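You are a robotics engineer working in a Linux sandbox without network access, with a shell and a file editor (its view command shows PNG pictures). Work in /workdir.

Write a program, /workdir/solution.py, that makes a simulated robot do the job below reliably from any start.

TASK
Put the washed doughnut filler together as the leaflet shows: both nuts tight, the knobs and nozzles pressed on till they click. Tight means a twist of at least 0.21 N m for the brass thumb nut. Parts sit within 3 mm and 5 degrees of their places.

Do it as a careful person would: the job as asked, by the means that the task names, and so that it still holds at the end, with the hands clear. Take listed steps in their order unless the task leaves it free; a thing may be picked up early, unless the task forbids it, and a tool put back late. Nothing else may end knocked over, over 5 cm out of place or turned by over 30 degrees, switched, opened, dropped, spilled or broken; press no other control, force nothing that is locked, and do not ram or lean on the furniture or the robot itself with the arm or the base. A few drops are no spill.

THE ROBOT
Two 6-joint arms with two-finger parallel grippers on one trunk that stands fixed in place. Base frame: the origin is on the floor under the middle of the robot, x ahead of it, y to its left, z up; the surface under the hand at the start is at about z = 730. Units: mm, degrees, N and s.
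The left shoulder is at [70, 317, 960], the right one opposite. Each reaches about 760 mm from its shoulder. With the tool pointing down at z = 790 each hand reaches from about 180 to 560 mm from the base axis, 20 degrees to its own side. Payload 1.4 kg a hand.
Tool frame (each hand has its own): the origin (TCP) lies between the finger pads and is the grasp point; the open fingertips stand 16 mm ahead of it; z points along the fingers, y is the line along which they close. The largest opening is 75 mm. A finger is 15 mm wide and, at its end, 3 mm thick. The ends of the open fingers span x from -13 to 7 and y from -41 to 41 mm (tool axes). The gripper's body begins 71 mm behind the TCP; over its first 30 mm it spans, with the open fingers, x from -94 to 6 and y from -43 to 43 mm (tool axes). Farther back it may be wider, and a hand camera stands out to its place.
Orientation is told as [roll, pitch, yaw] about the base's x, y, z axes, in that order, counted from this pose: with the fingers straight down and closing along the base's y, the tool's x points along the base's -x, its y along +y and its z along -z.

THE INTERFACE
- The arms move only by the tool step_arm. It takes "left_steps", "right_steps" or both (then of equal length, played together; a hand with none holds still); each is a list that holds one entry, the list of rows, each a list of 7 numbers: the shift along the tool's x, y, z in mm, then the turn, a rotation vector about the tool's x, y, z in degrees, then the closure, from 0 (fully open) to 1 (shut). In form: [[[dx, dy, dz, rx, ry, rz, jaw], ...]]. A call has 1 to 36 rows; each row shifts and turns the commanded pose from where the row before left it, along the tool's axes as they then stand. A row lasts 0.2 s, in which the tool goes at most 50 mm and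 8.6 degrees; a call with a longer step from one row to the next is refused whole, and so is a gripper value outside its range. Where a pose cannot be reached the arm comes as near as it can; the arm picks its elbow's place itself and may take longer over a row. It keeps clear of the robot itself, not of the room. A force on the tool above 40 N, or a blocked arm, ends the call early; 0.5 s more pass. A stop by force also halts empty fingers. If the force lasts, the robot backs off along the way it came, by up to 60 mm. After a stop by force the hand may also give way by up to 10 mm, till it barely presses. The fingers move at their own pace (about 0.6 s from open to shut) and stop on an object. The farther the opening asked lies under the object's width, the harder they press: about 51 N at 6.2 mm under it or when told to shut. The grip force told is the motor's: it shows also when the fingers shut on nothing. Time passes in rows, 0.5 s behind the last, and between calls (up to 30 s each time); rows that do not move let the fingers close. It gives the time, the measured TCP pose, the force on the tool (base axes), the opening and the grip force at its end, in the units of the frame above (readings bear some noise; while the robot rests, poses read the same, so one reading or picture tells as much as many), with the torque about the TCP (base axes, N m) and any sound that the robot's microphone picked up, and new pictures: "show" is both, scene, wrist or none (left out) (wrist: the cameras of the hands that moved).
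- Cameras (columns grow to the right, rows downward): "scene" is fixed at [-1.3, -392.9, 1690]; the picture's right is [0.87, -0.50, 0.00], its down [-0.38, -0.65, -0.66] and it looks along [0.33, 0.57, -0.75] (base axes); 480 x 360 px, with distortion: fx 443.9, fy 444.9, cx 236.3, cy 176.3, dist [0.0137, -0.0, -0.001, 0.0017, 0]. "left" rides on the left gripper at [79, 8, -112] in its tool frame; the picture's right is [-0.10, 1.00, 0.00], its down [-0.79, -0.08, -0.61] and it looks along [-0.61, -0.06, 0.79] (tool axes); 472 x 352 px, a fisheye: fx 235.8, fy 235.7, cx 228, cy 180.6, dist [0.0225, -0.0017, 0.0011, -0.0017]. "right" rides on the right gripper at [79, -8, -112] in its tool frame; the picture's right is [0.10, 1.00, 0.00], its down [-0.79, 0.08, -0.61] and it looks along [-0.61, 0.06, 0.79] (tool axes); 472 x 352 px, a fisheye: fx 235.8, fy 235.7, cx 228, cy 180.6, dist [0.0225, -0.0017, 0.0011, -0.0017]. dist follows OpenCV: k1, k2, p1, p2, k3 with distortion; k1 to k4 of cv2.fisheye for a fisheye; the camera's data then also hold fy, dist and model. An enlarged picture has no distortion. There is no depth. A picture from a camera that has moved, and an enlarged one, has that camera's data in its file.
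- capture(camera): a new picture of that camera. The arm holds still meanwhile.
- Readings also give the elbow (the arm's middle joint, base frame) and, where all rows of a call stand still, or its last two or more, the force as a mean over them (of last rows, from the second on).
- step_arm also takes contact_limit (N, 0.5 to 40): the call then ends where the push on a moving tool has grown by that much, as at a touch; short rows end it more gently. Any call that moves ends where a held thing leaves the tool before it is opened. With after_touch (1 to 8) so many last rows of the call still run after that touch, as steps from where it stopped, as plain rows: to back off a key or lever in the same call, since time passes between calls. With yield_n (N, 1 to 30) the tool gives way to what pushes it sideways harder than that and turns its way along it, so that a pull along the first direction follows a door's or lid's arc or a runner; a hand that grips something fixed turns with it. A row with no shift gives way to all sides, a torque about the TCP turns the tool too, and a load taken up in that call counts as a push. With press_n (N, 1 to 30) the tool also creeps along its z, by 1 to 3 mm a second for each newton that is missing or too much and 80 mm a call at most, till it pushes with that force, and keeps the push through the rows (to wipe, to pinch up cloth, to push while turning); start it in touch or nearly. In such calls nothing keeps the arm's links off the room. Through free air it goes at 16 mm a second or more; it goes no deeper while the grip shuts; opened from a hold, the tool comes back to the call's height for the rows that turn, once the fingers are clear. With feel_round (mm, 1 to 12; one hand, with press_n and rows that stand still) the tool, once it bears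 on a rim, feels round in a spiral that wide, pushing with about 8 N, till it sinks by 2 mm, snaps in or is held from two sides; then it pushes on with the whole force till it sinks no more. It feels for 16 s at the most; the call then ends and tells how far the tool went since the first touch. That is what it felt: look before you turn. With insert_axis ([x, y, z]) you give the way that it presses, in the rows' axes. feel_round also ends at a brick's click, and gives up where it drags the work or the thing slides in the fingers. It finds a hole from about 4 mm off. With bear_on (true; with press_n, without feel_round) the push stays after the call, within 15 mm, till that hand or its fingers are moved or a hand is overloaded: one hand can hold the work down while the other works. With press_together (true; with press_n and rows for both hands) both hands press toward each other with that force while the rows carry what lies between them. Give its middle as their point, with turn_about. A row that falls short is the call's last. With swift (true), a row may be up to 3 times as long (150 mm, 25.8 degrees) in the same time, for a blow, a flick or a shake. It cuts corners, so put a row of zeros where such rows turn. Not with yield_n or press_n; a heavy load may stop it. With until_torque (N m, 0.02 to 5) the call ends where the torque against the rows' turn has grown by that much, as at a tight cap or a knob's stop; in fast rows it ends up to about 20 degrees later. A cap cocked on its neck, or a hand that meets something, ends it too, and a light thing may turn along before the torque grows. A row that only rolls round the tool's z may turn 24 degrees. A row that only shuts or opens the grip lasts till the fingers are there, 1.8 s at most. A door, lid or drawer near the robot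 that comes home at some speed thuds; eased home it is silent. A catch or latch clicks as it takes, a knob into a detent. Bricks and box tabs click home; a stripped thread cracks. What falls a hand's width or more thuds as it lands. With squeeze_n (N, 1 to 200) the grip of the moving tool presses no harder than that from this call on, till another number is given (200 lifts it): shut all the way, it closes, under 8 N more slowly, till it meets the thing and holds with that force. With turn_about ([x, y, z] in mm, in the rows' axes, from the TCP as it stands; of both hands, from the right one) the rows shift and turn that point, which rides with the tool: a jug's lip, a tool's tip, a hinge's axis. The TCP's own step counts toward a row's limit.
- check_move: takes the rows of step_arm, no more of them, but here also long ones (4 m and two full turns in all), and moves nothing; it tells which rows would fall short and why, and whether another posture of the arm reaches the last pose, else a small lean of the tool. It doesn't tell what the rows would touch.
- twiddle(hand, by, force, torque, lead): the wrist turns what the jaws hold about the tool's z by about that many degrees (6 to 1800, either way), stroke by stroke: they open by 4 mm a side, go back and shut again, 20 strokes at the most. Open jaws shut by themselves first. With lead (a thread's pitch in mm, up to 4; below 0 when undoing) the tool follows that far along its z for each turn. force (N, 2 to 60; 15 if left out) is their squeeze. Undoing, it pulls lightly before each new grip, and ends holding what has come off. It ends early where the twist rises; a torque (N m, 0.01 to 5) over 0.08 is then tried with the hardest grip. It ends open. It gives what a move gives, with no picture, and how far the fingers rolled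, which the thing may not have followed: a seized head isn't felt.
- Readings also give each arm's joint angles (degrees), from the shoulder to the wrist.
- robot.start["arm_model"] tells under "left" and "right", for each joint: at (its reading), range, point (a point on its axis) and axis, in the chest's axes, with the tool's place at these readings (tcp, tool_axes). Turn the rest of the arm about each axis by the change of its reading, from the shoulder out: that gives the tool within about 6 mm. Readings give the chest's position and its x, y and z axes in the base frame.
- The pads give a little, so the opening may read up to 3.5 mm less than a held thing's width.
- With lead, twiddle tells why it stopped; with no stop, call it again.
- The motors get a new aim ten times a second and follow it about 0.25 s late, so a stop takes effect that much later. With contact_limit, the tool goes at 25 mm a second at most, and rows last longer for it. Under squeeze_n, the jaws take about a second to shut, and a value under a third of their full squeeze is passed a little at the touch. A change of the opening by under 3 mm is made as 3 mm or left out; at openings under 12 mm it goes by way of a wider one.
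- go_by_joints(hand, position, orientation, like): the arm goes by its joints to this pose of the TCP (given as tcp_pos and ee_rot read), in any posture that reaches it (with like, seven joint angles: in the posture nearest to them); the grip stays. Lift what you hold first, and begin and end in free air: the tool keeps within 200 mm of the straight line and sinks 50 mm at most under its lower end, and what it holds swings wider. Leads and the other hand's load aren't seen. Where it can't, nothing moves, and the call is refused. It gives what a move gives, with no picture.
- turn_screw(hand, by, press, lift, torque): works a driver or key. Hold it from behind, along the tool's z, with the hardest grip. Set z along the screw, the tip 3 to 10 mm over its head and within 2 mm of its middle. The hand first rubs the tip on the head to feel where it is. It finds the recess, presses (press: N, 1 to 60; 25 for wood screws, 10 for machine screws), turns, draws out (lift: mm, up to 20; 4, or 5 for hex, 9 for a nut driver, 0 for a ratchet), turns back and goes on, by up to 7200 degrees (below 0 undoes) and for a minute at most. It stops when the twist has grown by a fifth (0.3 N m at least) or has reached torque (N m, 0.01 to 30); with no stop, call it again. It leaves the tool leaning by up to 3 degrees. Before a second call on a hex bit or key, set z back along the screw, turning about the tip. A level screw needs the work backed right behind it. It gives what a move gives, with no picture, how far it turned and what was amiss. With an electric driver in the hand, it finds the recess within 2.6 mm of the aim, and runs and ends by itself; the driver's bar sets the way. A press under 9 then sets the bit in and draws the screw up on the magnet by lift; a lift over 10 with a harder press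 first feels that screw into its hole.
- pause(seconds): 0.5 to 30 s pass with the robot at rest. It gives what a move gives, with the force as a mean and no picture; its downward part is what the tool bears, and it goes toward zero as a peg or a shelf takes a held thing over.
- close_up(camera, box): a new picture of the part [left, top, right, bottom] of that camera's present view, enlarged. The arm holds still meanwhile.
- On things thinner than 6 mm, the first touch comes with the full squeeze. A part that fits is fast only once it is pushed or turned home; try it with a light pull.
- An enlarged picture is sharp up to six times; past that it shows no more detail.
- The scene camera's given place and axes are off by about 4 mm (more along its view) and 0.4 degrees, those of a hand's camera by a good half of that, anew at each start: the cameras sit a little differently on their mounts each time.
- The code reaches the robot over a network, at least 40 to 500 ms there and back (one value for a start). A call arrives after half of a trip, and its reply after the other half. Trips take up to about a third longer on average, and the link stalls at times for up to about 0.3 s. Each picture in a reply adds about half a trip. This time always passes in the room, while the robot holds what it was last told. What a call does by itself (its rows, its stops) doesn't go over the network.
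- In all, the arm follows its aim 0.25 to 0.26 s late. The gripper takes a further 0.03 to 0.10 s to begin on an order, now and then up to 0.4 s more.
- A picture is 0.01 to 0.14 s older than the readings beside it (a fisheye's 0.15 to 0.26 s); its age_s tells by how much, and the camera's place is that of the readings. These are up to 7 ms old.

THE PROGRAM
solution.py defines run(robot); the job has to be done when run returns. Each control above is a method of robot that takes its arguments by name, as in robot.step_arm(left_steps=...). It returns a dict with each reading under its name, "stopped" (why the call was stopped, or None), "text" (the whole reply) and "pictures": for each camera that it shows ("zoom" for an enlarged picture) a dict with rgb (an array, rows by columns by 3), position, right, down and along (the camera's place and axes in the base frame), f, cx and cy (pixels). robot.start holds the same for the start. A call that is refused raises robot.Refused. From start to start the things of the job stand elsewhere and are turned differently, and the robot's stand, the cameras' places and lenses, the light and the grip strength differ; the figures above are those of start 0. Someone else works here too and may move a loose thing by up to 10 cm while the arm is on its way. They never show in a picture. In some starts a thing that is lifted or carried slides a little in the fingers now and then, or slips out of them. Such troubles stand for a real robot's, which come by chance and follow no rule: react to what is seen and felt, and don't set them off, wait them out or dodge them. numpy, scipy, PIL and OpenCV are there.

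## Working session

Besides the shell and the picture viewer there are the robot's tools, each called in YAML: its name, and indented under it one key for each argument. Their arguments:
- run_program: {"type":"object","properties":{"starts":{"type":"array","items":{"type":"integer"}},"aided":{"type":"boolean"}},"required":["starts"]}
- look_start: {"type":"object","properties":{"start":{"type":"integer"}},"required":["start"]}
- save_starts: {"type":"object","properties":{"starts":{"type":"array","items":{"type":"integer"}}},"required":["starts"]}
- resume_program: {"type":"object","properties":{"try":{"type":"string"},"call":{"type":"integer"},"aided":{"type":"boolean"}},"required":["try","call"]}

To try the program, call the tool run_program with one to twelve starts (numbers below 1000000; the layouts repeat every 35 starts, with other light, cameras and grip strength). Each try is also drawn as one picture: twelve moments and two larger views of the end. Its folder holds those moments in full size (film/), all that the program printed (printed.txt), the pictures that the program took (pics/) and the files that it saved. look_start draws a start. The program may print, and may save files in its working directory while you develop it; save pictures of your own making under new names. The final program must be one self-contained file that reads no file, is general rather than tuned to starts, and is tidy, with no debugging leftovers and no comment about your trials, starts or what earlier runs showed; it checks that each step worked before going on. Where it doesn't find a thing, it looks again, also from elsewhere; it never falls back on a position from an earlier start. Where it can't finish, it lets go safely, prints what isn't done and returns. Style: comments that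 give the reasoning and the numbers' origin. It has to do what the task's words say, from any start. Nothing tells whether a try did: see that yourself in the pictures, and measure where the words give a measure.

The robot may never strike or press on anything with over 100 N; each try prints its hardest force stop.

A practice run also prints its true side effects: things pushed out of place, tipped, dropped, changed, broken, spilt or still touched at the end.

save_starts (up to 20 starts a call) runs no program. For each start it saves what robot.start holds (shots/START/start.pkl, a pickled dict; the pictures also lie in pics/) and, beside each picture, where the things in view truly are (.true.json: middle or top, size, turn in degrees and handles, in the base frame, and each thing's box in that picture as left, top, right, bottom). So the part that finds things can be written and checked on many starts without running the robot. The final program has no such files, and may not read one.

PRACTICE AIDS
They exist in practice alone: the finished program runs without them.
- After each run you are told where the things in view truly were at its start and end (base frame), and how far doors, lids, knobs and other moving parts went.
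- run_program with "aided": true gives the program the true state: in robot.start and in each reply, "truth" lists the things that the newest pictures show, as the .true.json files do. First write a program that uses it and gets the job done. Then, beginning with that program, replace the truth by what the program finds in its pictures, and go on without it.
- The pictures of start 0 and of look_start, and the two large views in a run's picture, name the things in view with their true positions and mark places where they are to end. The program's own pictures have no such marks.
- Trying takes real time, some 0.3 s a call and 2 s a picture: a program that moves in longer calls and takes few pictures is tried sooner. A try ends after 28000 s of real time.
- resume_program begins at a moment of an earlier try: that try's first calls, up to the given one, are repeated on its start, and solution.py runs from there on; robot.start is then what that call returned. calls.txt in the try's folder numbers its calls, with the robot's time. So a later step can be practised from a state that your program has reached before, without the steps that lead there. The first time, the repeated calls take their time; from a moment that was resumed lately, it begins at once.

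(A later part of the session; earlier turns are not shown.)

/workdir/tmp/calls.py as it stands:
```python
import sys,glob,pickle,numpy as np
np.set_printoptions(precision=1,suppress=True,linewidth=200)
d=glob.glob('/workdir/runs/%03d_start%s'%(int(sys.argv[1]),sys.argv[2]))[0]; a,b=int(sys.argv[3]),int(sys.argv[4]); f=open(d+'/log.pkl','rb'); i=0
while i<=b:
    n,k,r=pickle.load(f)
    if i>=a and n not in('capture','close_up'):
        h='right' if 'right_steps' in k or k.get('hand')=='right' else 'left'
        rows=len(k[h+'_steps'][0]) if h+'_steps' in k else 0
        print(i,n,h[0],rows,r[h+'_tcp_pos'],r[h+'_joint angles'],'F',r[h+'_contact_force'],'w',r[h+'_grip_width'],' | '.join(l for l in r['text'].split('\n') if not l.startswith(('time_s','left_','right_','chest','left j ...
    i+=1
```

```bash
cd /workdir; for s in 78 83 109 77 35 20 21 22 23 24 25 26; do echo "== $s"; grep -e MISHAP -e STOP -e leant -e ' room ' -e 'heard: [^s]' runs/046_start$s/dev.log | awk '{$2="";$3="";$4="";print}' | sed 's/  */ /g; s/F=.*//' | cut -c1-130; done
```

```text
== 78
250 MISHAP the nut lies otherwise than it seemed
257 MISHAP the nut is not where it was
806 MISHAP the nozzle sticks on its way in
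835 MISHAP the nozzle has slid too far in the fingers
== 83
280 MISHAP the nut is not where it was
832 MISHAP the nozzle does not go in
== 109
== 77
149 room [[1 piston(568.2,485.5,795.2|z -0.01,-0.00,1.00|x 0.96,-0.27,0.00)]]
222 room []
230 call step_arm {} STOP stopped in row 6 (left hand): the held thing left the tool; the commanded pose is now the measured one 
231 MISHAP the piston slipped out of the fingers
283 room []
285 call step_arm heard: thud 
417 MISHAP the plate is not where it was
428 room []
428 MISHAP the plate lies where it cannot be got at
444 room []
444 MISHAP the plate lies where it cannot be got at
460 room []
460 MISHAP the plate lies where it cannot be got at
473 room []
473 MISHAP the plate lies where it cannot be got at
484 room []
484 MISHAP the plate lies where it cannot be got at
== 35
132 MISHAP the barrel is not where it was
289 call step_arm {} STOP stopped in row 6 (left hand): the held thing left the tool; the commanded pose is now the measured one 
290 MISHAP the nut slipped out of the fingers
575 MISHAP the arm did not get where it was sent
606 MISHAP the arm did not get where it was sent
637 MISHAP the arm did not get where it was sent
668 MISHAP the arm did not get where it was sent
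699 MISHAP the arm did not get where it was sent
730 MISHAP the arm did not get where it was sent
== 20
88 room [[1 piston(541.9,561.4,795.4|z -0.00,-0.00,1.00|x 1.00,-0.08,0.00)]]
132 room []
132 MISHAP the ball lies where it cannot be got at
145 room [[1 piston(348.9,365.3,789.9|z 0.00,0.00,1.00|x 1.00,0.02,-0.00)]]
== 21
111 room []
279 room []
328 MISHAP the nut is not where it was
370 room []
== 22
178 room [[1 piston(520.5,468.8,795.4|z -0.01,-0.00,1.00|x 1.00,-0.01,0.01)]]
== 23
252 room []
288 call step_arm {} STOP stopped in row 15 (left hand): the held thing left the tool; the commanded pose is now the measured one 
592 room []
592 MISHAP the piston lies where it cannot be got at
592 room []
592 MISHAP the piston lies where it cannot be got at
592 room []
592 MISHAP the piston lies where it cannot be got at
592 room []
592 MISHAP the piston lies where it cannot be got at
592 room []
592 MISHAP the piston lies where it cannot be got at
592 room []
592 MISHAP the piston lies where it cannot be got at
== 24
130 MISHAP the barrel is not where it was
1074 call step_arm {} STOP stopped in row 5 (left hand): the held thing left the tool; the commanded pose is now the measured one 
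1075 MISHAP stopped in row 5 (left hand): the held thing left the tool; the commanded pose is now the measured one
1078 MISHAP the nozzle is not where it was
1091 room []
1091 MISHAP the nozzle lies where it cannot be got at
1091 room []
1091 MISHAP the nozzle lies where it cannot be got at
1091 room []
1091 MISHAP the nozzle lies where it cannot be got at
1091 room []
1091 MISHAP the nozzle lies where it cannot be got at
== 25
106 room [[3 piston(469.8,422.4,795.3|z -0.01,-0.00,1.00|x 1.00,0.05,0.01)]]
127 room [[2 piston(467.0,477.6,795.3|z -0.00,-0.00,1.00|x 1.00,0.05,0.00)]]
148 room [[1 piston(464.1,532.8,795.2|z -0.00,-0.01,1.00|x 1.00,0.05,0.00)]]
755 call step_arm {} STOP stopped in row 6 (left hand): the held thing left the tool; the commanded pose is now the measured one 
756 MISHAP the nozzle slipped out of the fingers
865 MISHAP the nozzle sticks on its way in
901 MISHAP the nozzle is not where it was
919 call step_arm {} STOP stopped in row 1 (left hand): the force on the tool passed its limit at 40 N (the readings are from afte
923 MISHAP stopped in row 1 (left hand): the force on the tool passed its limit at 40 N (the readings are from after the stop); th
987 room []
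987 MISHAP the nozzle lies where it cannot be got at
987 room []
987 MISHAP the nozzle lies where it cannot be got at
987 room []
987 MISHAP the nozzle lies where it cannot be got at
987 room []
987 MISHAP the nozzle lies where it cannot be got at
987 room []
987 MISHAP the nozzle lies where it cannot be got at
987 room []
987 MISHAP the nozzle lies where it cannot be got at
== 26
110 room [[2 piston(569.7,461.4,795.1|z -0.00,-0.00,1.00|x 1.00,-0.02,0.00)]]
132 room [[1 piston(570.8,516.6,795.2|z -0.00,0.00,1.00|x 1.00,-0.02,0.00)]]
184 MISHAP the barrel is not where it was
315 call step_arm heard: thud 
318 MISHAP the nut is not where it was
372 room []
917 MISHAP the fingers missed the nozzle
989 MISHAP the nozzle does not go in
990 MISHAP the nozzle cannot be brought there as it is held
991 MISHAP the nozzle cannot be brought there as it is held
992 MISHAP the nozzle cannot be brought there as it is held
993 MISHAP the nozzle cannot be brought there as it is held
993 MISHAP the nozzle cannot be brought there as it is held
993 MISHAP the nozzle cannot be brought there as it is held
993 MISHAP the nozzle cannot be brought there as it is held
993 MISHAP the nozzle cannot be brought there as it is held
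993 MISHAP the nozzle cannot be brought there as it is held
993 MISHAP the nozzle cannot be brought there as it is held
```

```bash
cd /workdir; W=170 ./lg 046 77 140 430 | cut -c1-170
```

```text
140 tap [0. 0. 0.] [-0.81 0.16 9.29] [0.64 0.4 1.35] [-0.60 -0.10 -1.90]
141 slide 2 [ 0.84 0.41 -2.24] 0.07 [-0.80 0.30 1.00]
142 slide 2 [ 0.94 0.41 -2.34] 0.08 [2.20 0 2.50]
143 slide 5 [ 0.97 0.65 -2.64] 0.21 [-1.00 0.20 4.00]
149 refit barrel(421,210,826|z 0,0,1.00) [0.29 0.35 0.35 0.36 0.31]
149 ends 0 0.01
149 placed [-1.02 1.39 -0.86] 0.21
149 STEP 4 put on a barrel
149 room [[1 piston(568,485,795|z -0.01,0,1.00)]]
149 plan left True 3.37 piston(568,485,795|z -0.01,0,1.00) (-5,0,30|z 0.34,0,-0.94) (290,152,789|z 0,0,1.00)
153 refit piston(568,485,795|z 0,0,1.00) [0.42 0.42 0.34 0.27 0.25]
153 pick piston(568,485,795|z 0,0,1.00) (563,481,826|z 0.25,0.24,-0.94) [-0.18 0.12 0.41 -0.14 0.14 -0.03] 20
157 gripped 25.80 27
161 refit piston(289,153,807|z -0.03,0,1.00) [0.30 0.30 0.24 0.24 0.21]
163 refit piston(289,153,796|z 0.01,-0.01,1.00) [0.33 0.34 0.31 0.36 0.30]
163 inhand [-1.68 -0.02 -4.09 0.01 -0.75 -0. ] 20
172 refit piston(290,151,789|z 0,0,1.00) [0.29 0.28 0.28 0.16 0.29]
172 plan left True 11.38 barrel(670,429,749|z 0.96,-0.28,-0.01) (-8,0,-8|z 0.77,0,0.64) (295,317,748|z 0.50,0.87,0)
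176 refit barrel(668,430,749|z 0.96,-0.27,-0.02) [0.25 0.39 0.09 0.39 0.26]
179 refit barrel(669,429,749|z 0.96,-0.27,-0.01) [0.33 0.35 0.33 0.06 0.25]
179 pick barrel(669,429,749|z 0.96,-0.27,-0.01) (662,432,757|z 0.61,-0.17,-0.78) [-0.44 0.64 0.17 0.09 0.33 0.66] 1.87
182 gripped 34.30 36
186 refit barrel(300,311,762|z 0.50,0.86,0) [0.65 0.64 0.65 0.19 0.22]
188 refit barrel(292,318,753|z 0.50,0.87,0) [0.67 0.67 0.61 0.33 0.53]
188 inhand [ 0.96 0.15 0.16 -0.04 -0.95 -0.06] 8.24
196 refit barrel(290,321,748|z 0.50,0.87,0) [0.09 0.31 0.10 0.18 0.08]
196 plan left False 4.27 barrel(290,321,748|z 0.50,0.87,0) (-8,0,1|z 0.87,0,-0.50) (423,263,827|z 0,0,1.00)
200 refit barrel(290,321,748|z 0.50,0.86,0) [0.34 0.34 0.17 0.26 0.14]
200 pick barrel(290,321,748|z 0.50,0.86,0) (291,322,756|z -0.25,-0.43,-0.87) [ 0.31 -0.08 -0.01 0.09 -0.05 -0.34] 1.46
204 gripped 34.90 36
208 refit barrel(408,263,836|z 0.06,0,1.00) [0.49 0.37 0.28 0.32 0.19]
210 refit barrel(425,264,842|z -0.01,0,1.00) [0.41 0.31 0.41 0.30 0.34]
210 inhand [ 1.05 0.01 -1.31 0. -0.69 0. ] 11.51
214 tap [0. 0. 0.] [-0.47 0.29 9.68] [-1.4 0.68 1.55] [1.80 -0.40 -0.80]
215 slide 2 [0.21 0.19 0.78] 0.44 [-3.10 0.20 6.50]
216 slide 5 [-0.11 -0.42 0.48] 0.33 [-3.60 0.20 5.90]
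222 refit barrel(424,263,826|z 0.02,-0.01,1.00) [0.42 0.43 0.43 0.37 0.38]
222 ends 0 0.03
222 placed [ 1.23 0.12 -0.22] 1.11
222 STEP 5 put on a barrel
222 room []
222 push 2.76 30 [0.5 0.87 0. ]
226 refit piston(288,150,789|z 0,0,1.00) [0.33 0.33 0.31 0.33 0.33]
226 pick piston(288,150,789|z 0,0,1.00) (290,157,823|z -0.12,-0.49,-0.86) [-1.12 -1.09 -0.4 -0.19 0.21 -0.05] 20
229 gripped 25.80 27
230 call step_arm {} STOP stopped in row 6 (left hand): the held thing left the tool; the commanded pose is now the measured one F=[-0, -0, -1.3] T=[-0.01, -0.02, 0.0] w=
231 MISHAP the piston slipped out of the fingers
231 scan 84 3 0 0
240 inspect piston [0 0] (364,91,789|z 0.44,-0.02,-0.90)
243 inspect piston [0 0] (208,44,743|z -0.97,0.25,0.01)
246 inspect piston [0.01 0.02 0.01 0.03] (334,68,743|z -1.00,-0.06,0)
248 inspect piston [-0.02 0 0.01 0.02] (305,66,743|z -0.95,0.32,0)
248 scan 701 12 0.02 0.02
275 inspect piston [-0.01 0 0] (485,90,749|z 1.00,0.03,0)
278 inspect piston [0 0.04] (478,-221,768|z -0.69,0.52,0.50)
281 inspect piston [0.02 0.02 0.01 0.01] (413,-218,743|z -1.00,-0.01,0)
283 inspect piston [0.04 0 0.02 0] (443,-219,743|z 1.00,0,0)
283 room []
283 push 2.84 30 [0.5 0.87 0. ]
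285 call step_arm heard: thud F=[-0, -0, -0.5] T=[0, -0.02, 0.02] w=41.7
287 refit piston(538,379,795|z -0.01,0,1.00) [0.43 0.43 0.37 0.44 0.21]
287 pick piston(538,379,795|z -0.01,0,1.00) (535,385,828|z 0.25,-0.44,-0.86) [ 0.4 0.55 0.16 -0.02 0.04 -0.01] 9.66
295 gripped 26.00 27
296 push 3.01 30 [0.5 0.87 0. ]
302 scan 67 6 0.15 0.13
317 inspect barrel [0.34 0.33 0.35 0.33] (619,163,760|z -0.01,0.01,1.00)
321 refit barrel(620,165,760|z -0.01,-0.01,1.00) [0.39 0.40 0.35 0.21 0.20]
321 ends 0 0.03
324 refit piston(542,379,825|z -0.03,0.05,1.00) [0.20 0.32 0.40 0.45 0.31]
326 refit piston(537,378,813|z 0.01,0.01,1.00) [0.47 0.32 0.47 0.36 0.46]
326 inhand [-2.09 -0.07 1.61 0.09 -3.58 -0.06] 13.36
328 tap [0. 0. 0.] [ 0.34 -0.49 16.54] [ 0.41 -1.71 6.87] [-1.00 -0.30 -0.20]
329 slide 2 [ 0.3 -0.84 -0.7 ] 0.30 [1.10 0.90 4.00]
330 slide 2 [ 0.42 -1.18 -0.78] 0.36 [1.10 -0.10 4.70]
331 slide 3 [-0.08 -0.74 -0.98] 0.27 [0.80 -0.30 4.10]
334 plan left False 3.17 barrel(620,165,759|z -0.01,-0.01,1.00) (-7,0,20|z 0.64,0,-0.77) (420,153,827|z 0,0,1.00)
338 refit barrel(619,164,760|z -0.01,-0.01,1.00) [0.41 0.41 0.41 0.29 0.13]
341 refit barrel(619,163,760|z -0.01,-0.01,1.00) [0.38 0.38 0.34 0.13 0.15]
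341 pick barrel(619,163,760|z -0.01,-0.01,1.00) (617,170,780|z 0.18,-0.61,-0.77) [-0.6 -1.87 0.32 0.26 0.18 0.24] 9.89
344 gripped 35.20 36
348 refit barrel(415,153,851|z -0.03,0.01,1.00) [0.28 0.30 0.37 0.23 0.20]
350 refit barrel(420,155,840|z 0.01,-0.01,1.00) [0.42 0.42 0.41 0.20 0.31]
350 inhand [-0.1 0.02 -1.08 0.18 -2.71 -0.14] 11.28
352 tap [0. 0. 0.] [ 0.29 0.04 10.58] [-0.34 -0.84 2.05] [1.10 0 -1.30]
353 slide 2 [-0.06 -0.44 1.36] 0.42 [-1.30 -0.20 3.70]
354 slide 5 [-0.03 -0.27 0.73] 0.37 [-1.40 0.60 6.20]
360 refit barrel(421,154,826|z 0.01,0.01,1.00) [0.43 0.42 0.43 0.43 0.38]
360 ends 0 0.03
360 placed [ 0.26 0.48 -0.72] 0.69
360 STEP 6 put on a plate
360 scan 49 3 0 0
369 inspect piston [0.01 -0.05 0 0.04] (367,-168,767|z -0.10,0.86,0.50)
372 inspect piston [0.05 0.05 0.11 0.05 0.11 0.07 0 -0.01 0.13 0.14 0 0.04 0 0 0] (344,-172,779|z 0.52,-0.86,0.01)
374 inspect piston [0.05 0.03] (336,-197,743|z -0.95,0.30,-0.01)
377 inspect piston [0.04 0.04 0 0] (365,-212,743|z 0.91,-0.42,0)
377 scan 704 12 0.02 0.02
404 inspect piston [0.09 0.02 0 0.02 0.03 0 0 0 0 0.06 0.02] (570,459,798|z 0.02,-0.48,0.87)
407 inspect piston [0 0.02 0 0] (674,-27,789|z -0.53,0.01,-0.85)
410 inspect piston [-0.01 0.03] (492,325,749|z 1.00,-0.02,0)
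413 inspect piston [0.09 0.19 0 0 0.28 0.29 0 0 0.16 0.08 0 0] (294,-90,779|z 0.52,-0.86,0)
413 plan left False 0.37 plate(408,-98,760|z 0,0,1.00) (-0,-5,6|z 0,0.34,-0.94) (422,208,859|z 0,0,1.00)
417 refit plate(408,-97,759|z 0,0,1.00) [0.03 0.06 0.05 0.04 0.04]
417 MISHAP the plate is not where it was
417 scan 80 4 0 0
428 inspect plate [0.19 0.19 0.17 0.19 0 0 0.21 0.18 0 0 0] (346,-130,749|z -0.03,0.02,1.00)
428 room []
428 MISHAP the plate lies where it cannot be got at
428 scan 77 4 0 0
```

View /workdir/runs/046_start77/film.png

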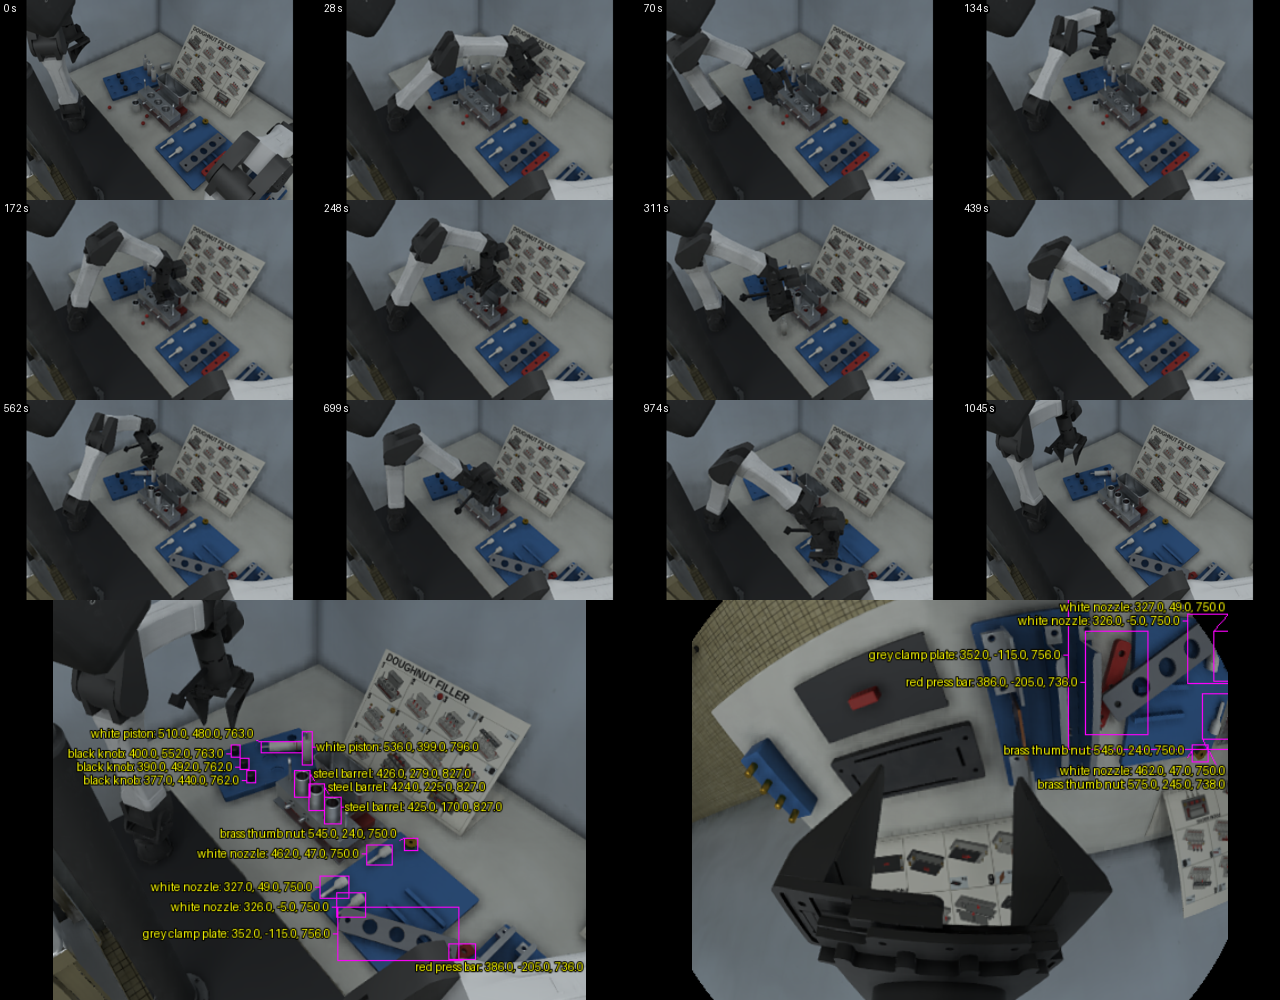

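```bash
cd /workdir; awk '$1>=226 && $1<=300' runs/046_start77/dev.log | grep -v settle | cut -c1-150 | head -90; cat tmp/raw.py; ls runs/046_start77/film
```

```text
 226  401  92  680   look l f567 0.40 of 296
 226  401  93  680   refit piston(288.6,150.9,789.7|z -0.00,0.00,1.00|x 1.00,0.01,0.00) [0.33 0.33 0.31 0.33 0.33]
 226  401  93  680 pick piston(288.6,150.9,789.7|z -0.00,0.00,1.00|x 1.00,0.01,0.00) (290.2,157.4,823.1|z -0.12,-0.49,-0.86|x 0.22,0.84,-0.50) [-1.12 
 229  406  93  684 gripped 25.80 27
 230  408  93  686   call step_arm {} STOP stopped in row 6 (left hand): the held thing left the tool; the commanded pose is now the measured one  F=[
 231  409  93  686 MISHAP the piston slipped out of the fingers
 231  409  93  687 scan 84 3 0.00 0.00
 231  409  93  687 travel 0 176.48 176.48
 233  411  93  691   look l f235 0.52 of 1121
 233  411  93  691 travel 0 155.14 155.14
 235  415  94  696   look l f235 0.53 of 1589
 235  415  94  696 travel 0 161.71 161.71
 237  419  94  700   look l f235 0.46 of 894
 237  419 105  714 travel 0 257.87 257.87
 239  434 105  728   look l f235 0.56 of 1167
 240  434 105  730 inspect piston [0.00 0.00] (364.2,91.1,789.2|z 0.44,-0.02,-0.90|x -0.90,-0.00,-0.44)
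 240  434 106  731 travel 0 197.21 197.21
 242  439 106  738   look l f235 0.69 of 653
 243  439 107  739 inspect piston [0.00 0.00] (208.7,44.9,743.4|z -0.97,0.25,0.01|x -0.01,0.00,-1.00)
 243  439 107  740 travel 0 346.10 346.10
 245  446 108  748   look l f235 0.65 of 1164
 246  446 108  750 inspect piston [0.01 0.02 0.01 0.03] (334.3,68.2,743.5|z -1.00,-0.06,-0.00|x 0.00,0.00,-1.00)
 247  446 109  753   look l f235 0.66 of 1165
 248  446 109  755 inspect piston [-0.02 -0.00 0.01 0.02] (305.7,66.8,743.6|z -0.95,0.32,0.00|x -0.00,0.00,-1.00)
 248  446 110  755 scan 701 12 0.02 0.02
 248  446 110  755 travel 0 429.39 429.39
 250  452 110  762   look l f235 0.60 of 601
 250  452 110  762 travel 0 174.29 174.29
 252  456 110  767   look l f235 0.50 of 631
 252  456 110  767 travel 0 181.89 181.89
 254  459 111  774   look l f235 0.49 of 742
 254  459 111  774 travel 0 142.80 142.80
 256  463 111  779   look l f235 0.56 of 354
 256  463 111  779 travel 0 127.84 127.84
 258  465 111  783   look l f235 0.63 of 260
 258  465 111  783 travel 0 174.59 174.59
 260  469 112  789   look l f235 0.48 of 1017
 260  469 112  789 travel 0 206.16 206.16
 262  473 112  796   look l f235 0.47 of 316
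 262  473 112  796 travel 0 209.52 209.52
 264  477 112  802   look l f235 0.32 of 565
 264  477 112  802 travel 0 441.34 441.34
 266  481 113  807   look l f235 0.46 of 894
 266  481 113  807 travel 0 157.87 157.87
 268  485 113  812   look l f235 0.59 of 307
 268  485 113  812 travel 0 776.35 776.35
 270  489 113  817   look l f235 0.51 of 611
 270  489 113  818 travel 0 400.54 400.54
 272  496 113  826   look l f235 0.65 of 399
 272  496 151  879 travel 0 451.15 451.15
 274  533 152  916   look l f235 0.42 of 1017
 275  533 152  917 inspect piston [-0.01 -0.00 -0.00] (485.7,90.8,749.6|z 1.00,0.03,-0.00|x -0.00,0.00,-1.00)
 275  533 153  918 travel 0 359.93 359.93
 277  541 153  926   look l f235 0.45 of 593
 278  541 153  928 inspect piston [0.00 0.04] (478.5,-221.2,768.5|z -0.69,0.52,0.50|x -0.40,0.29,-0.87)
 278  541 154  929 travel 0 241.63 241.63
 280  547 154  941   look l f235 0.26 of 806
 281  547 155  942 inspect piston [0.02 0.02 0.01 0.01] (413.1,-218.6,743.8|z -1.00,-0.01,-0.00|x 0.00,-0.00,-1.00)
 282  547 155  946   look l f235 0.28 of 806
 283  547 156  947 inspect piston [0.04 0.00 0.02 0.00] (443.0,-219.6,743.6|z 1.00,0.00,-0.00|x -0.00,-0.00,-1.00)
 283  547 156  948 room []
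 283  547 159  951 push 2.84 30 [0.5  0.87 0.  ]
 284  554 159  959 travel 0 629.55 629.55
 285  559 159  963   call step_arm heard: thud F=[-0.5, -0.8, -0.5] T=[0.0, -0.02, 0.02] w=41.7
 286  559 160  965   look l f235 0.40 of 971
 287  559 160  966   look l f565 0.19 of 236
 287  559 160  967   refit piston(538.8,379.7,795.5|z -0.01,-0.00,1.00|x 0.96,-0.27,0.01) [0.43 0.43 0.37 0.44 0.21]
 287  559 160  967 pick piston(538.8,379.7,795.5|z -0.01,-0.00,1.00|x 0.96,-0.27,0.01) (535.3,385.4,828.9|z 0.25,-0.44,-0.86|x -0.42,0.75,-0.50) [ 0.4
 295  572 160  978 gripped 26.00 27
 296  574 162  982 push 3.01 30 [0.5  0.87 0.  ]
 296  574 162  983 travel 1 625.28 639.92
 298  581 162  992   look l f235 0.45 of 250
# raw.py RUN:START a,b,c ... cols width : the raw pictures of those calls
import sys,glob,pickle,cv2,numpy as np
sys.path.insert(0,'/workdir/dev'); ims=[]
for spec,calls in zip(sys.argv[1:-2:2],sys.argv[2:-2:2]):
    run,s=spec.split(':'); f=open(glob.glob('/workdir/runs/%03d_start%s'%(int(run),s))[0]+'/log.pkl','rb'); want=[int(c) for c in calls.split(',')]
    for i in range(max(want)+1):
        n,k,r=pickle.load(f)
        if i in want:
            im=cv2.imdecode(list(r['pictures'].values())[0]['rgb'],1)[...,::-1]; w=int(sys.argv[-1]); sc=w/max(im.shape[:2])
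            im=cv2.resize(np.clip(im*(150/np.percentile(im,75)),0,255).astype(np.uint8),None,fx=sc,fy=sc,interpolation=cv2.INTER_AREA); o=np.zeros((w,w,3),np.uint8); o[:im.shape[0],:im.shape[1]]=im[:w,:w]
            cv2.putText(o,'%s:%d'%(s,i),(3,14),0,.5,(0,255,255),1); ims.append(o)
c=int(sys.argv[-2]); ims+=[0*ims[0]]*(-len(ims)%c); cv2.imwrite('/workdir/tmp/s.png',np.vstack([np.hstack(ims[i:i+c]) for i in range(0,len(ims),c)]))
00_0s.png
01_28s.png
02_70s.png
03_134s.png
04_172s.png
05_248s.png
06_311s.png
07_439s.png
08_562s.png
09_699s.png
10_974s.png
11_1045s.png
```

```bash
cd /workdir; python tmp/raw.py 046:77 266,268,270,272,274,277,280,286 4 400; sed -n '264,290p' runs/046_start77/calls.txt | cut -c1-200
```

```text
264 476.9 s capture
265 480.6 s step_arm
266 480.7 s capture
267 484.6 s step_arm
268 484.7 s capture
269 489.1 s step_arm
270 489.2 s capture
271 496.3 s step_arm
272 496.3 s capture
273 532.9 s step_arm
274 533.0 s capture
275 533.4 s close_up
276 540.6 s step_arm
277 540.7 s capture
278 540.9 s close_up
279 547.2 s step_arm
280 547.2 s capture
281 547.6 s close_up
282 548.6 s capture
283 548.9 s close_up
284 553.7 s step_arm
285 559.1 s step_arm
286 559.2 s capture
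287 559.5 s close_up
288 561.8 s step_arm
289 563.2 s step_arm
290 564.5 s step_arm
```

View /workdir/tmp/s.png

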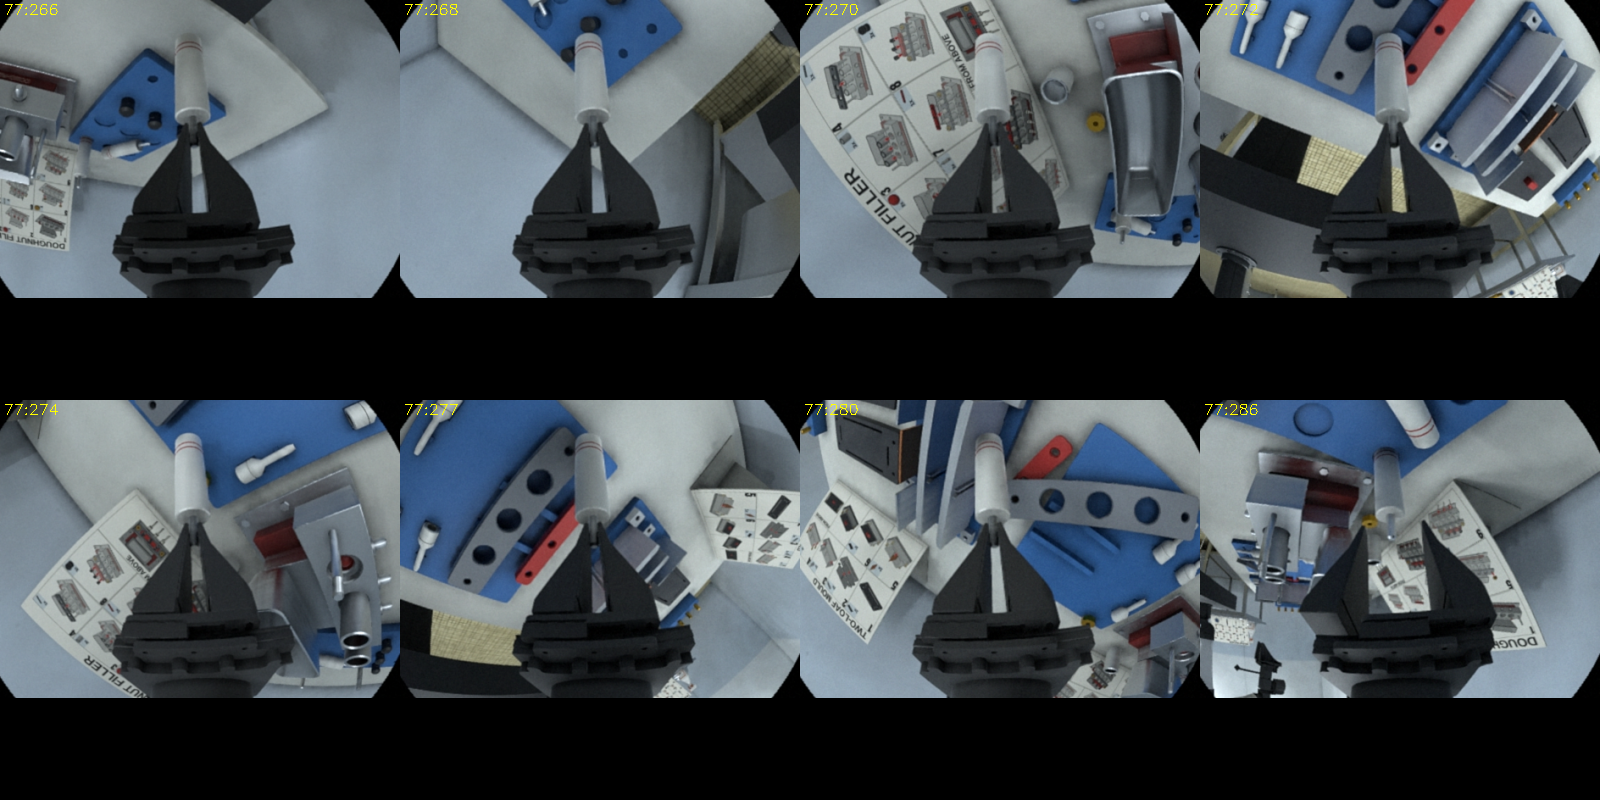

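```bash
cd /workdir; W=170 ./lg 046 23 250 300; echo ...; W=170 ./lg 046 23 540 600; python tmp/calls.py 046 23 286 290 | cut -c1-300
```

```text
252 refit nut(431,374,879|z 0.01,-0.01,1.00) [0.55 0.56 0.55 0.54 0.52]
252 placed [ 0.6 -0.46 -1.19] 0.70
252 STEP 8 put on a nut
252 room []
252 push 6.07 55 [0.26 0.97 0. ]
256 refit piston(590,448,795|z 0,0,1.00) [0.48 0.48 0.41 0.34 0.25]
256 pick piston(590,448,795|z 0,0,1.00) (584,446,825|z 0.33,0.08,-0.94) [ 0.28 0.51 0.14 -0.05 0.04 0.01] 13.16
260 gripped 26.00 27
261 push 6.21 55 [0.26 0.97 0. ]
266 scan 68 4 0 0
278 inspect nut [0.52 0.52 0.53 0.52 0.32 0.32] (594,346,737|z 0,0,1.00)
278 push 3.53 30 [0. 1. 0.]
283 scan 71 5 0.01 0
288 call step_arm {} STOP stopped in row 15 (left hand): the held thing left the tool; the commanded pose is now the measured one F=[0, -0, 0.9] T=[-0.01, -0.03, -0.02] w
296 inspect nut [0.47 0.47 0.47 0.47 0.14 0.28] (595,371,737|z 0.01,0,1.00)
296 plan left False 2.35 nut(595,371,737|z 0.01,0,1.00) (-6,0,9|z 0.64,0,-0.77) (430,171,880|z 0,0,1.00)
300 refit nut(595,371,737|z 0.01,0,1.00) [0.54 0.54 0.54 0.54 0.54]
...
540 refit piston(431,274,939|z 0.01,0.02,1.00) [0.22 0.19 0.25 0.30 0.20]
542 refit piston(428,273,929|z 0.01,0,1.00) [0.33 0.33 0.30 0.18 0.29]
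542 inhand [-2.33 0.24 0.99 -0.59 0.65 0.34] 7.71
546 tap [0. 0. 0.] [ 1.82 -0.6 66.39] [ 0.12 0.98 56.86] [1.10 -0.60 0.80]
547 slide 2 [ 0.33 0.67 42.04] 0.28 [-0.30 1.30 -0.70]
548 slide 2 [ 0.29 0.9 28.51] 0.36 [0 0.60 0.30]
549 slide 2 [ 0.11 0.9 13.29] 0.36 [1.40 0.40 -0.70]
550 slide 2 [0.22 1.5 0.66] 0.36 [0.30 0.10 0]
551 slide 2 [0.33 1.4 0.26] 0.36 [0.90 -1.00 5.70]
552 slide 6 [-0.32 1.06 -0.09] 0.11 [-0.40 0.40 7.30]
553 slide 10 [-0.67 0.48 -0.57] 0.37 [-1.20 0.40 9.80]
558 refit piston(429,272,861|z 0,-0.01,1.00) [0.43 0.44 0.42 0.41 0.40]
558 placed [-1.24 -0.86 1.09] 0.53
558 STEP 15 put on a piston
558 plan left False 3.88 piston(591,557,795|z -0.01,-0.01,1.00) (-6,0,29|z 0.50,0,-0.87) (430,328,859|z 0,0,1.00)
562 refit piston(591,557,795|z 0,-0.01,1.00) [0.30 0.32 0.25 0.33 0.32]
562 pick piston(591,557,795|z 0,-0.01,1.00) (586,552,825|z 0.36,0.35,-0.86) [-0.65 0.19 0.25 -0.08 0.04 0. ] 20
568 gripped 25.80 27
572 refit piston(434,327,941|z -0.02,0,1.00) [0.46 0.26 0.43 0.40 0.27]
574 refit piston(430,327,928|z 0.02,0.07,1.00) [0.51 0.52 0.53 0.34 0.49]
574 inhand [ 2.47 0.15 -2.08 -0.14 3.69 0.09] 7.83
578 tap [0. 0. 0.] [-2.26 0.02 65.27] [-1.79 -2.62 54.57] [0.40 -0.10 0]
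579 slide 2 [-1.62 -2.57 37.78] 0.64 [0.70 -0.30 0.50]
580 slide 2 [-1.41 -2.34 31.78] 0.63 [-0.60 0.30 3.50]
581 slide 2 [-1.16 -2.24 29.19] 0.63 [1.10 -0.70 5.70]
582 slide 6 [-1.66 -2.49 25.02] 0.75 [0 -0.20 8.40]
583 slide 6 [-1.68 -2.09 17.41] 0.62 [0.50 0.20 5.90]
584 slide 6 [-1.41 -2.63 3.06] 0.80 [0.60 2.80 4.70]
585 slide 6 [-1.36 -1.16 -0.03] 0.72 [1.50 -0.40 11.60]
586 slide 6 [-1.45 -2.17 0.28] 0.72 [1.50 0.10 9.00]
587 slide 10 [-1.9 -2.51 -0.24] 0.79 [-0.10 0.60 12.00]
592 refit piston(430,328,860|z 0,-0.01,1.00) [0.42 0.42 0.40 0.41 0.32]
592 placed [-0.1 -0.06 0.88] 0.75
592 STEP 16 put on a piston
592 room []
592 MISHAP the piston lies where it cannot be got at
592 room []
592 MISHAP the piston lies where it cannot be got at
592 room []
592 MISHAP the piston lies where it cannot be got at
592 room []
592 MISHAP the piston lies where it cannot be got at
592 room []
592 MISHAP the piston lies where it cannot be got at
592 room []
592 MISHAP the piston lies where it cannot be got at
593 Traceback (most recent call last):
286 step_arm l 9 [622.9, 402.4, 878.7] [-5.2, 49.4, 0.0, 62.8, 41.3, 92.7, -81.1] F [-0.3, 0.4, 0.5] w 25.8 
288 step_arm l 24 [507.1, 464.9, 901.1] [-17.0, 41.9, 0.0, 65.1, 57.6, 91.3, -32.1] F [0.6, -0.6, 0.9] w 0.0 stopped in row 15 (left hand): the held thing left the tool; the commanded pose is now the measured one
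289 go_by_joints l 0 [507.0, 464.8, 901.0] [-17.0, 41.9, 0.0, 65.1, 57.6, 91.3, -32.1] F [-0.8, 0.4, -1.0] w 0.0 
290 step_arm l 18 [560.1, 391.6, 928.4] [-16.3, 31.2, 0.0, 82.1, 39.8, 86.6, 78.8] F [4.7, 2.7, 0.7] w 0.0 
```

```bash
cd /workdir; W=170 ./lg 046 24 1050 1092;  python tmp/calls.py 046 24 1070 1077 | cut -c1-300
```

```text
1053 tap [0. 0. 0.] [-0.72 0.76 20.37] [ 0.3 0.72 14.23] [-2.30 0.80 1.70]
1057 tap [0. 0. 0.] [-0.52 0.23 19.66] [-0.14 0.72 14.01] [-3.90 -0.10 1.90]
1059 refit nozzle(325,222,780|z -1.00,0,0.01) [0.54 0.54 0.57 0.52 0.44]
1061 tap [1.3 0. 0. ] [ 1.24 -0.35 18.65] [ 0.22 0.47 13.2 ] [-2.20 -0.20 -0.40]
1064 tap [0. 1.3 0. ] [ 0.66 1.85 18.9 ] [ 0.16 0.75 12.91] [-2.20 -1.00 0.30]
1065 slide 2 [0.22 0.82 7.64] 0.29 [-5.80 1.30 1.90]
1066 slide 2 [0.11 0.86 7.63] 0.21 [-5.20 -0.10 2.40]
1067 slide 6 [0.39 0.89 6.15] 0.14 [-9.20 0.10 2.70]
1072 refit nozzle(335,221,781|z -1.00,0,0.01) [0.35 0.45 0.43 0.30 0.30]
1072 half on [ 0.61 -0.32 11.3 ] 0.45
1072 prod [0.09 0.04] (295,226,785|z 0.16,0,-0.99)
1074 call step_arm {} STOP stopped in row 5 (left hand): the held thing left the tool; the commanded pose is now the measured one heard: thud F=[0, -0, 0.8] T=[-0.02, 0, 
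1075 MISHAP stopped in row 5 (left hand): the held thing left the tool; the commanded pose is now the measured one
1078 refit nozzle(333,219,780|z -1.00,0,0.01) [0.02 0.06 0.06 0.04 0.07]
1078 MISHAP the nozzle is not where it was
1078 scan 83 5 0 0
1091 inspect nozzle [0.41 0.41 0.07 0] (313,227,738|z -0.99,0.01,-0.16)
1091 room []
1091 MISHAP the nozzle lies where it cannot be got at
1091 room []
1091 MISHAP the nozzle lies where it cannot be got at
1091 room []
1091 MISHAP the nozzle lies where it cannot be got at
1091 room []
1091 MISHAP the nozzle lies where it cannot be got at
1092 Traceback (most recent call last):
1070 step_arm l 6 [338.4, 208.2, 792.6] [44.4, 25.7, 0.0, 161.5, -53.8, 141.4, 1.6] F [0.7, 0.2, -1.0] w 36.9 
1073 step_arm l 1 [337.1, 208.3, 792.6] [44.5, 25.2, 0.0, 161.4, -52.5, 141.6, 2.4] F [0.0, -0.4, 0.3] w 6.0 
1074 step_arm l 21 [350.7, 165.5, 892.1] [50.6, 1.8, 0.0, 157.6, -37.4, 143.4, -12.8] F [0.9, -0.4, 0.8] w 0.0 heard: thud | stopped in row 5 (left hand): the held thing left the tool; the commanded pose is now the measured one
1075 go_by_joints l 0 [350.7, 165.6, 892.1] [50.6, 1.8, 0.0, 157.6, -37.4, 143.4, -12.9] F [-0.7, -0.2, 0.9] w 0.0 
1076 step_arm l 13 [285.4, 222.8, 871.2] [18.6, -0.7, 0.0, 130.0, 41.8, 89.5, -0.2] F [0.3, -1.0, -0.8] w 0.0 
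```

```bash
cd /workdir; W=190 ./lg 046 24 930 1053; python tmp/raw.py 046:24 1044,1045,1047,1059,1071,1072 3 450
```

```text
932 refit nozzle(339,277,782|z -1.00,0,0.02) [0.45 0.44 0.50 0.39 0.27]
932 half on [1.75 0.16 7.06] 1.24
932 prod [0.04 0.04] (299,271,785|z 0.16,0,-0.99)
938 touch [ 2.96 -0.53 1.09]
939 call step_arm heard: snap F=[-4, -0, 1.0] T=[-0.06, 0.04, 0.04] w=0.0
939 thrust 13 1 (307,271,788|z 0.17,0,-0.98)
943 refit nozzle(346,277,780|z -1.00,0,0) [0.47 0.45 0.47 0.35 0.34]
943 placed [0.24 0.1 0.66] 0.19
943 STEP 22 put on a nozzle
943 plan left True 8.43 nozzle(284,111,751|z -1.00,-0.04,0.01) (11,0,-19|z -0.98,0,-0.17) (288,351,738|z -0.49,0.85,-0.17)
947 refit nozzle(284,111,751|z -1.00,-0.03,0.02) [0.47 0.47 0.40 0.44 0.42]
947 pick nozzle(284,111,751|z -1.00,-0.03,0.02) (303,112,761|z 0.16,0.01,-0.99) [-0.12 0.35 -0.28 -0.01 0.41 -0.31] 3.29
952 gripped 20.80 22
956 refit nozzle(285,348,753|z -0.49,0.85,-0.16) [0.46 0.46 0.33 0.49 0.29]
958 refit nozzle(285,351,746|z -0.50,0.86,-0.12) [0.47 0.47 0.35 0.53 0.43]
958 inhand [ 1.82 0.1 -3.43 -0. 3.71 -0.01] 5.28
967 refit nozzle(288,346,738|z -0.47,0.87,-0.17) [0.33 0.46 0.38 0.41 0.11]
967 plan left False 2.66 nozzle(288,346,738|z -0.47,0.87,-0.17) (8,0,-14|z -0.79,0,-0.61) (346,332,780|z -1.00,0,0)
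970 refit nozzle(288,346,738|z -0.47,0.87,-0.17) [0.47 0.47 0.33 0.32 0.22]
973 refit nozzle(288,346,738|z -0.47,0.87,-0.17) [0.48 0.48 0.42 0.34 0.29]
973 pick nozzle(288,346,738|z -0.47,0.87,-0.17) (294,335,749|z 0.35,-0.64,-0.68) [-0.38 -0.46 0.2 0.02 0.02 0.04] 3.07
978 gripped 20.30 22
982 refit nozzle(312,334,781|z -1.00,0,0.01) [0.37 0.33 0.31 0.21 0.27]
984 refit nozzle(321,333,781|z -1.00,0,0.01) [0.40 0.38 0.40 0.34 0.46]
984 inhand [ 0.67 0.31 -2.48 0.24 0.74 0.31] 2.44
988 tap [0. 0. 0.] [-0.1 1.27 19.19] [ 0.56 0.22 12.07] [-4.50 0 4.10]
989 slide 2 [ 0.73 0.08 10.7 ] 1.53 [-10.90 -0.50 10.90]
990 slide 6 [ 1.37 -0.13 4.6 ] 0.32 [-10 0.50 5.70]
991 slide 6 [ 1.27 -0.03 4.5 ] 0.32 [-11.00 -0.80 7.90]
996 refit nozzle(338,332,782|z -1.00,0,0.02) [0.39 0.39 0.40 0.35 0.45]
996 half on [2.02 0.46 8.01] 1.35
996 prod [0.04 0.04] (298,326,785|z 0.16,0,-0.99)
1002 touch [ 3.41 -0.24 0.94]
1003 call step_arm heard: snap F=[-1, 0, 0.7] T=[-0.01, 0.03, -0.04] w=0.0
1003 thrust 13 1 (306,327,786|z 0.18,0,-0.98)
1007 refit nozzle(345,332,780|z -1.00,0,-0.01) [0.48 0.48 0.47 0.48 0.32]
1007 placed [0.24 0.16 0.76] 0.38
1007 STEP 23 put on a nozzle
1007 plan left True 10.34 nozzle(419,116,751|z -1.00,-0.04,0) (7,0,32|z -0.71,0,-0.71) (303,216,764|z 0,0,1.00)
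1011 refit nozzle(420,117,750|z -1.00,-0.04,0.01) [0.41 0.41 0.18 0.35 0.31]
1014 refit nozzle(420,117,751|z -1.00,-0.03,0.01) [0.50 0.50 0.46 0.40 0.40]
1014 pick nozzle(420,117,751|z -1.00,-0.03,0.01) (387,116,758|z 0.70,0.02,-0.71) [ 0.3 1.16 0.2 -0.01 0.3 -0.31] 2.32
1020 gripped 6.20 7.80
1024 refit nozzle(305,217,779|z 0,0.01,1.00) [0.48 0.33 0.15 0.36 0.28]
1026 refit nozzle(304,216,776|z 0,0,1.00) [0.49 0.38 0.54 0.44 0.58]
1026 inhand [ 3.28 0.14 -3.18 0.15 0.37 0.15] 18.47
1036 refit nozzle(306,219,764|z 0,0,1.00) [0.01 0.42 0.17 0.08 0.12]
1036 plan left False 3.86 nozzle(306,219,764|z 0,0,1.00) (1,0,-13|z -0.50,0,-0.87) (347,222,780|z -1.00,0,0)
1040 refit nozzle(307,219,765|z 0,0,1.00) [0.41 0.41 0.10 0.34 0.09]
1040 pick nozzle(307,219,765|z 0,0,1.00) (306,217,751|z 0.12,0.48,-0.87) [ 0.03 -0.09 0.18 -0.12 0.14 0.62] 3.55
1043 gripped 20.80 22
1047 refit nozzle(314,222,781|z -1.00,0,0.01) [0.55 0.55 0.59 0.55 0.49]
1049 refit nozzle(323,221,781|z -1.00,-0.01,0) [0.55 0.55 0.55 0.55 0.38]
1049 inhand [ 1.92 -0.01 -4.37 -0.04 0.03 -0.02] 3.05
1053 tap [0. 0. 0.] [-0.72 0.76 20.37] [ 0.3 0.72 14.23] [-2.30 0.80 1.70]Traceback (most recent call last):
  File "/workdir/tmp/raw.py", line 9, in <module>
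    im=cv2.imdecode(list(r['pictures'].values())[0]['rgb'],1)[...,::-1]; w=int(sys.argv[-1]); sc=w/max(im.shape[:2])
                    ~~~~~~~~~~~~~~~~~~~~~~~~~~~~^^^
IndexError: list index out of range
```

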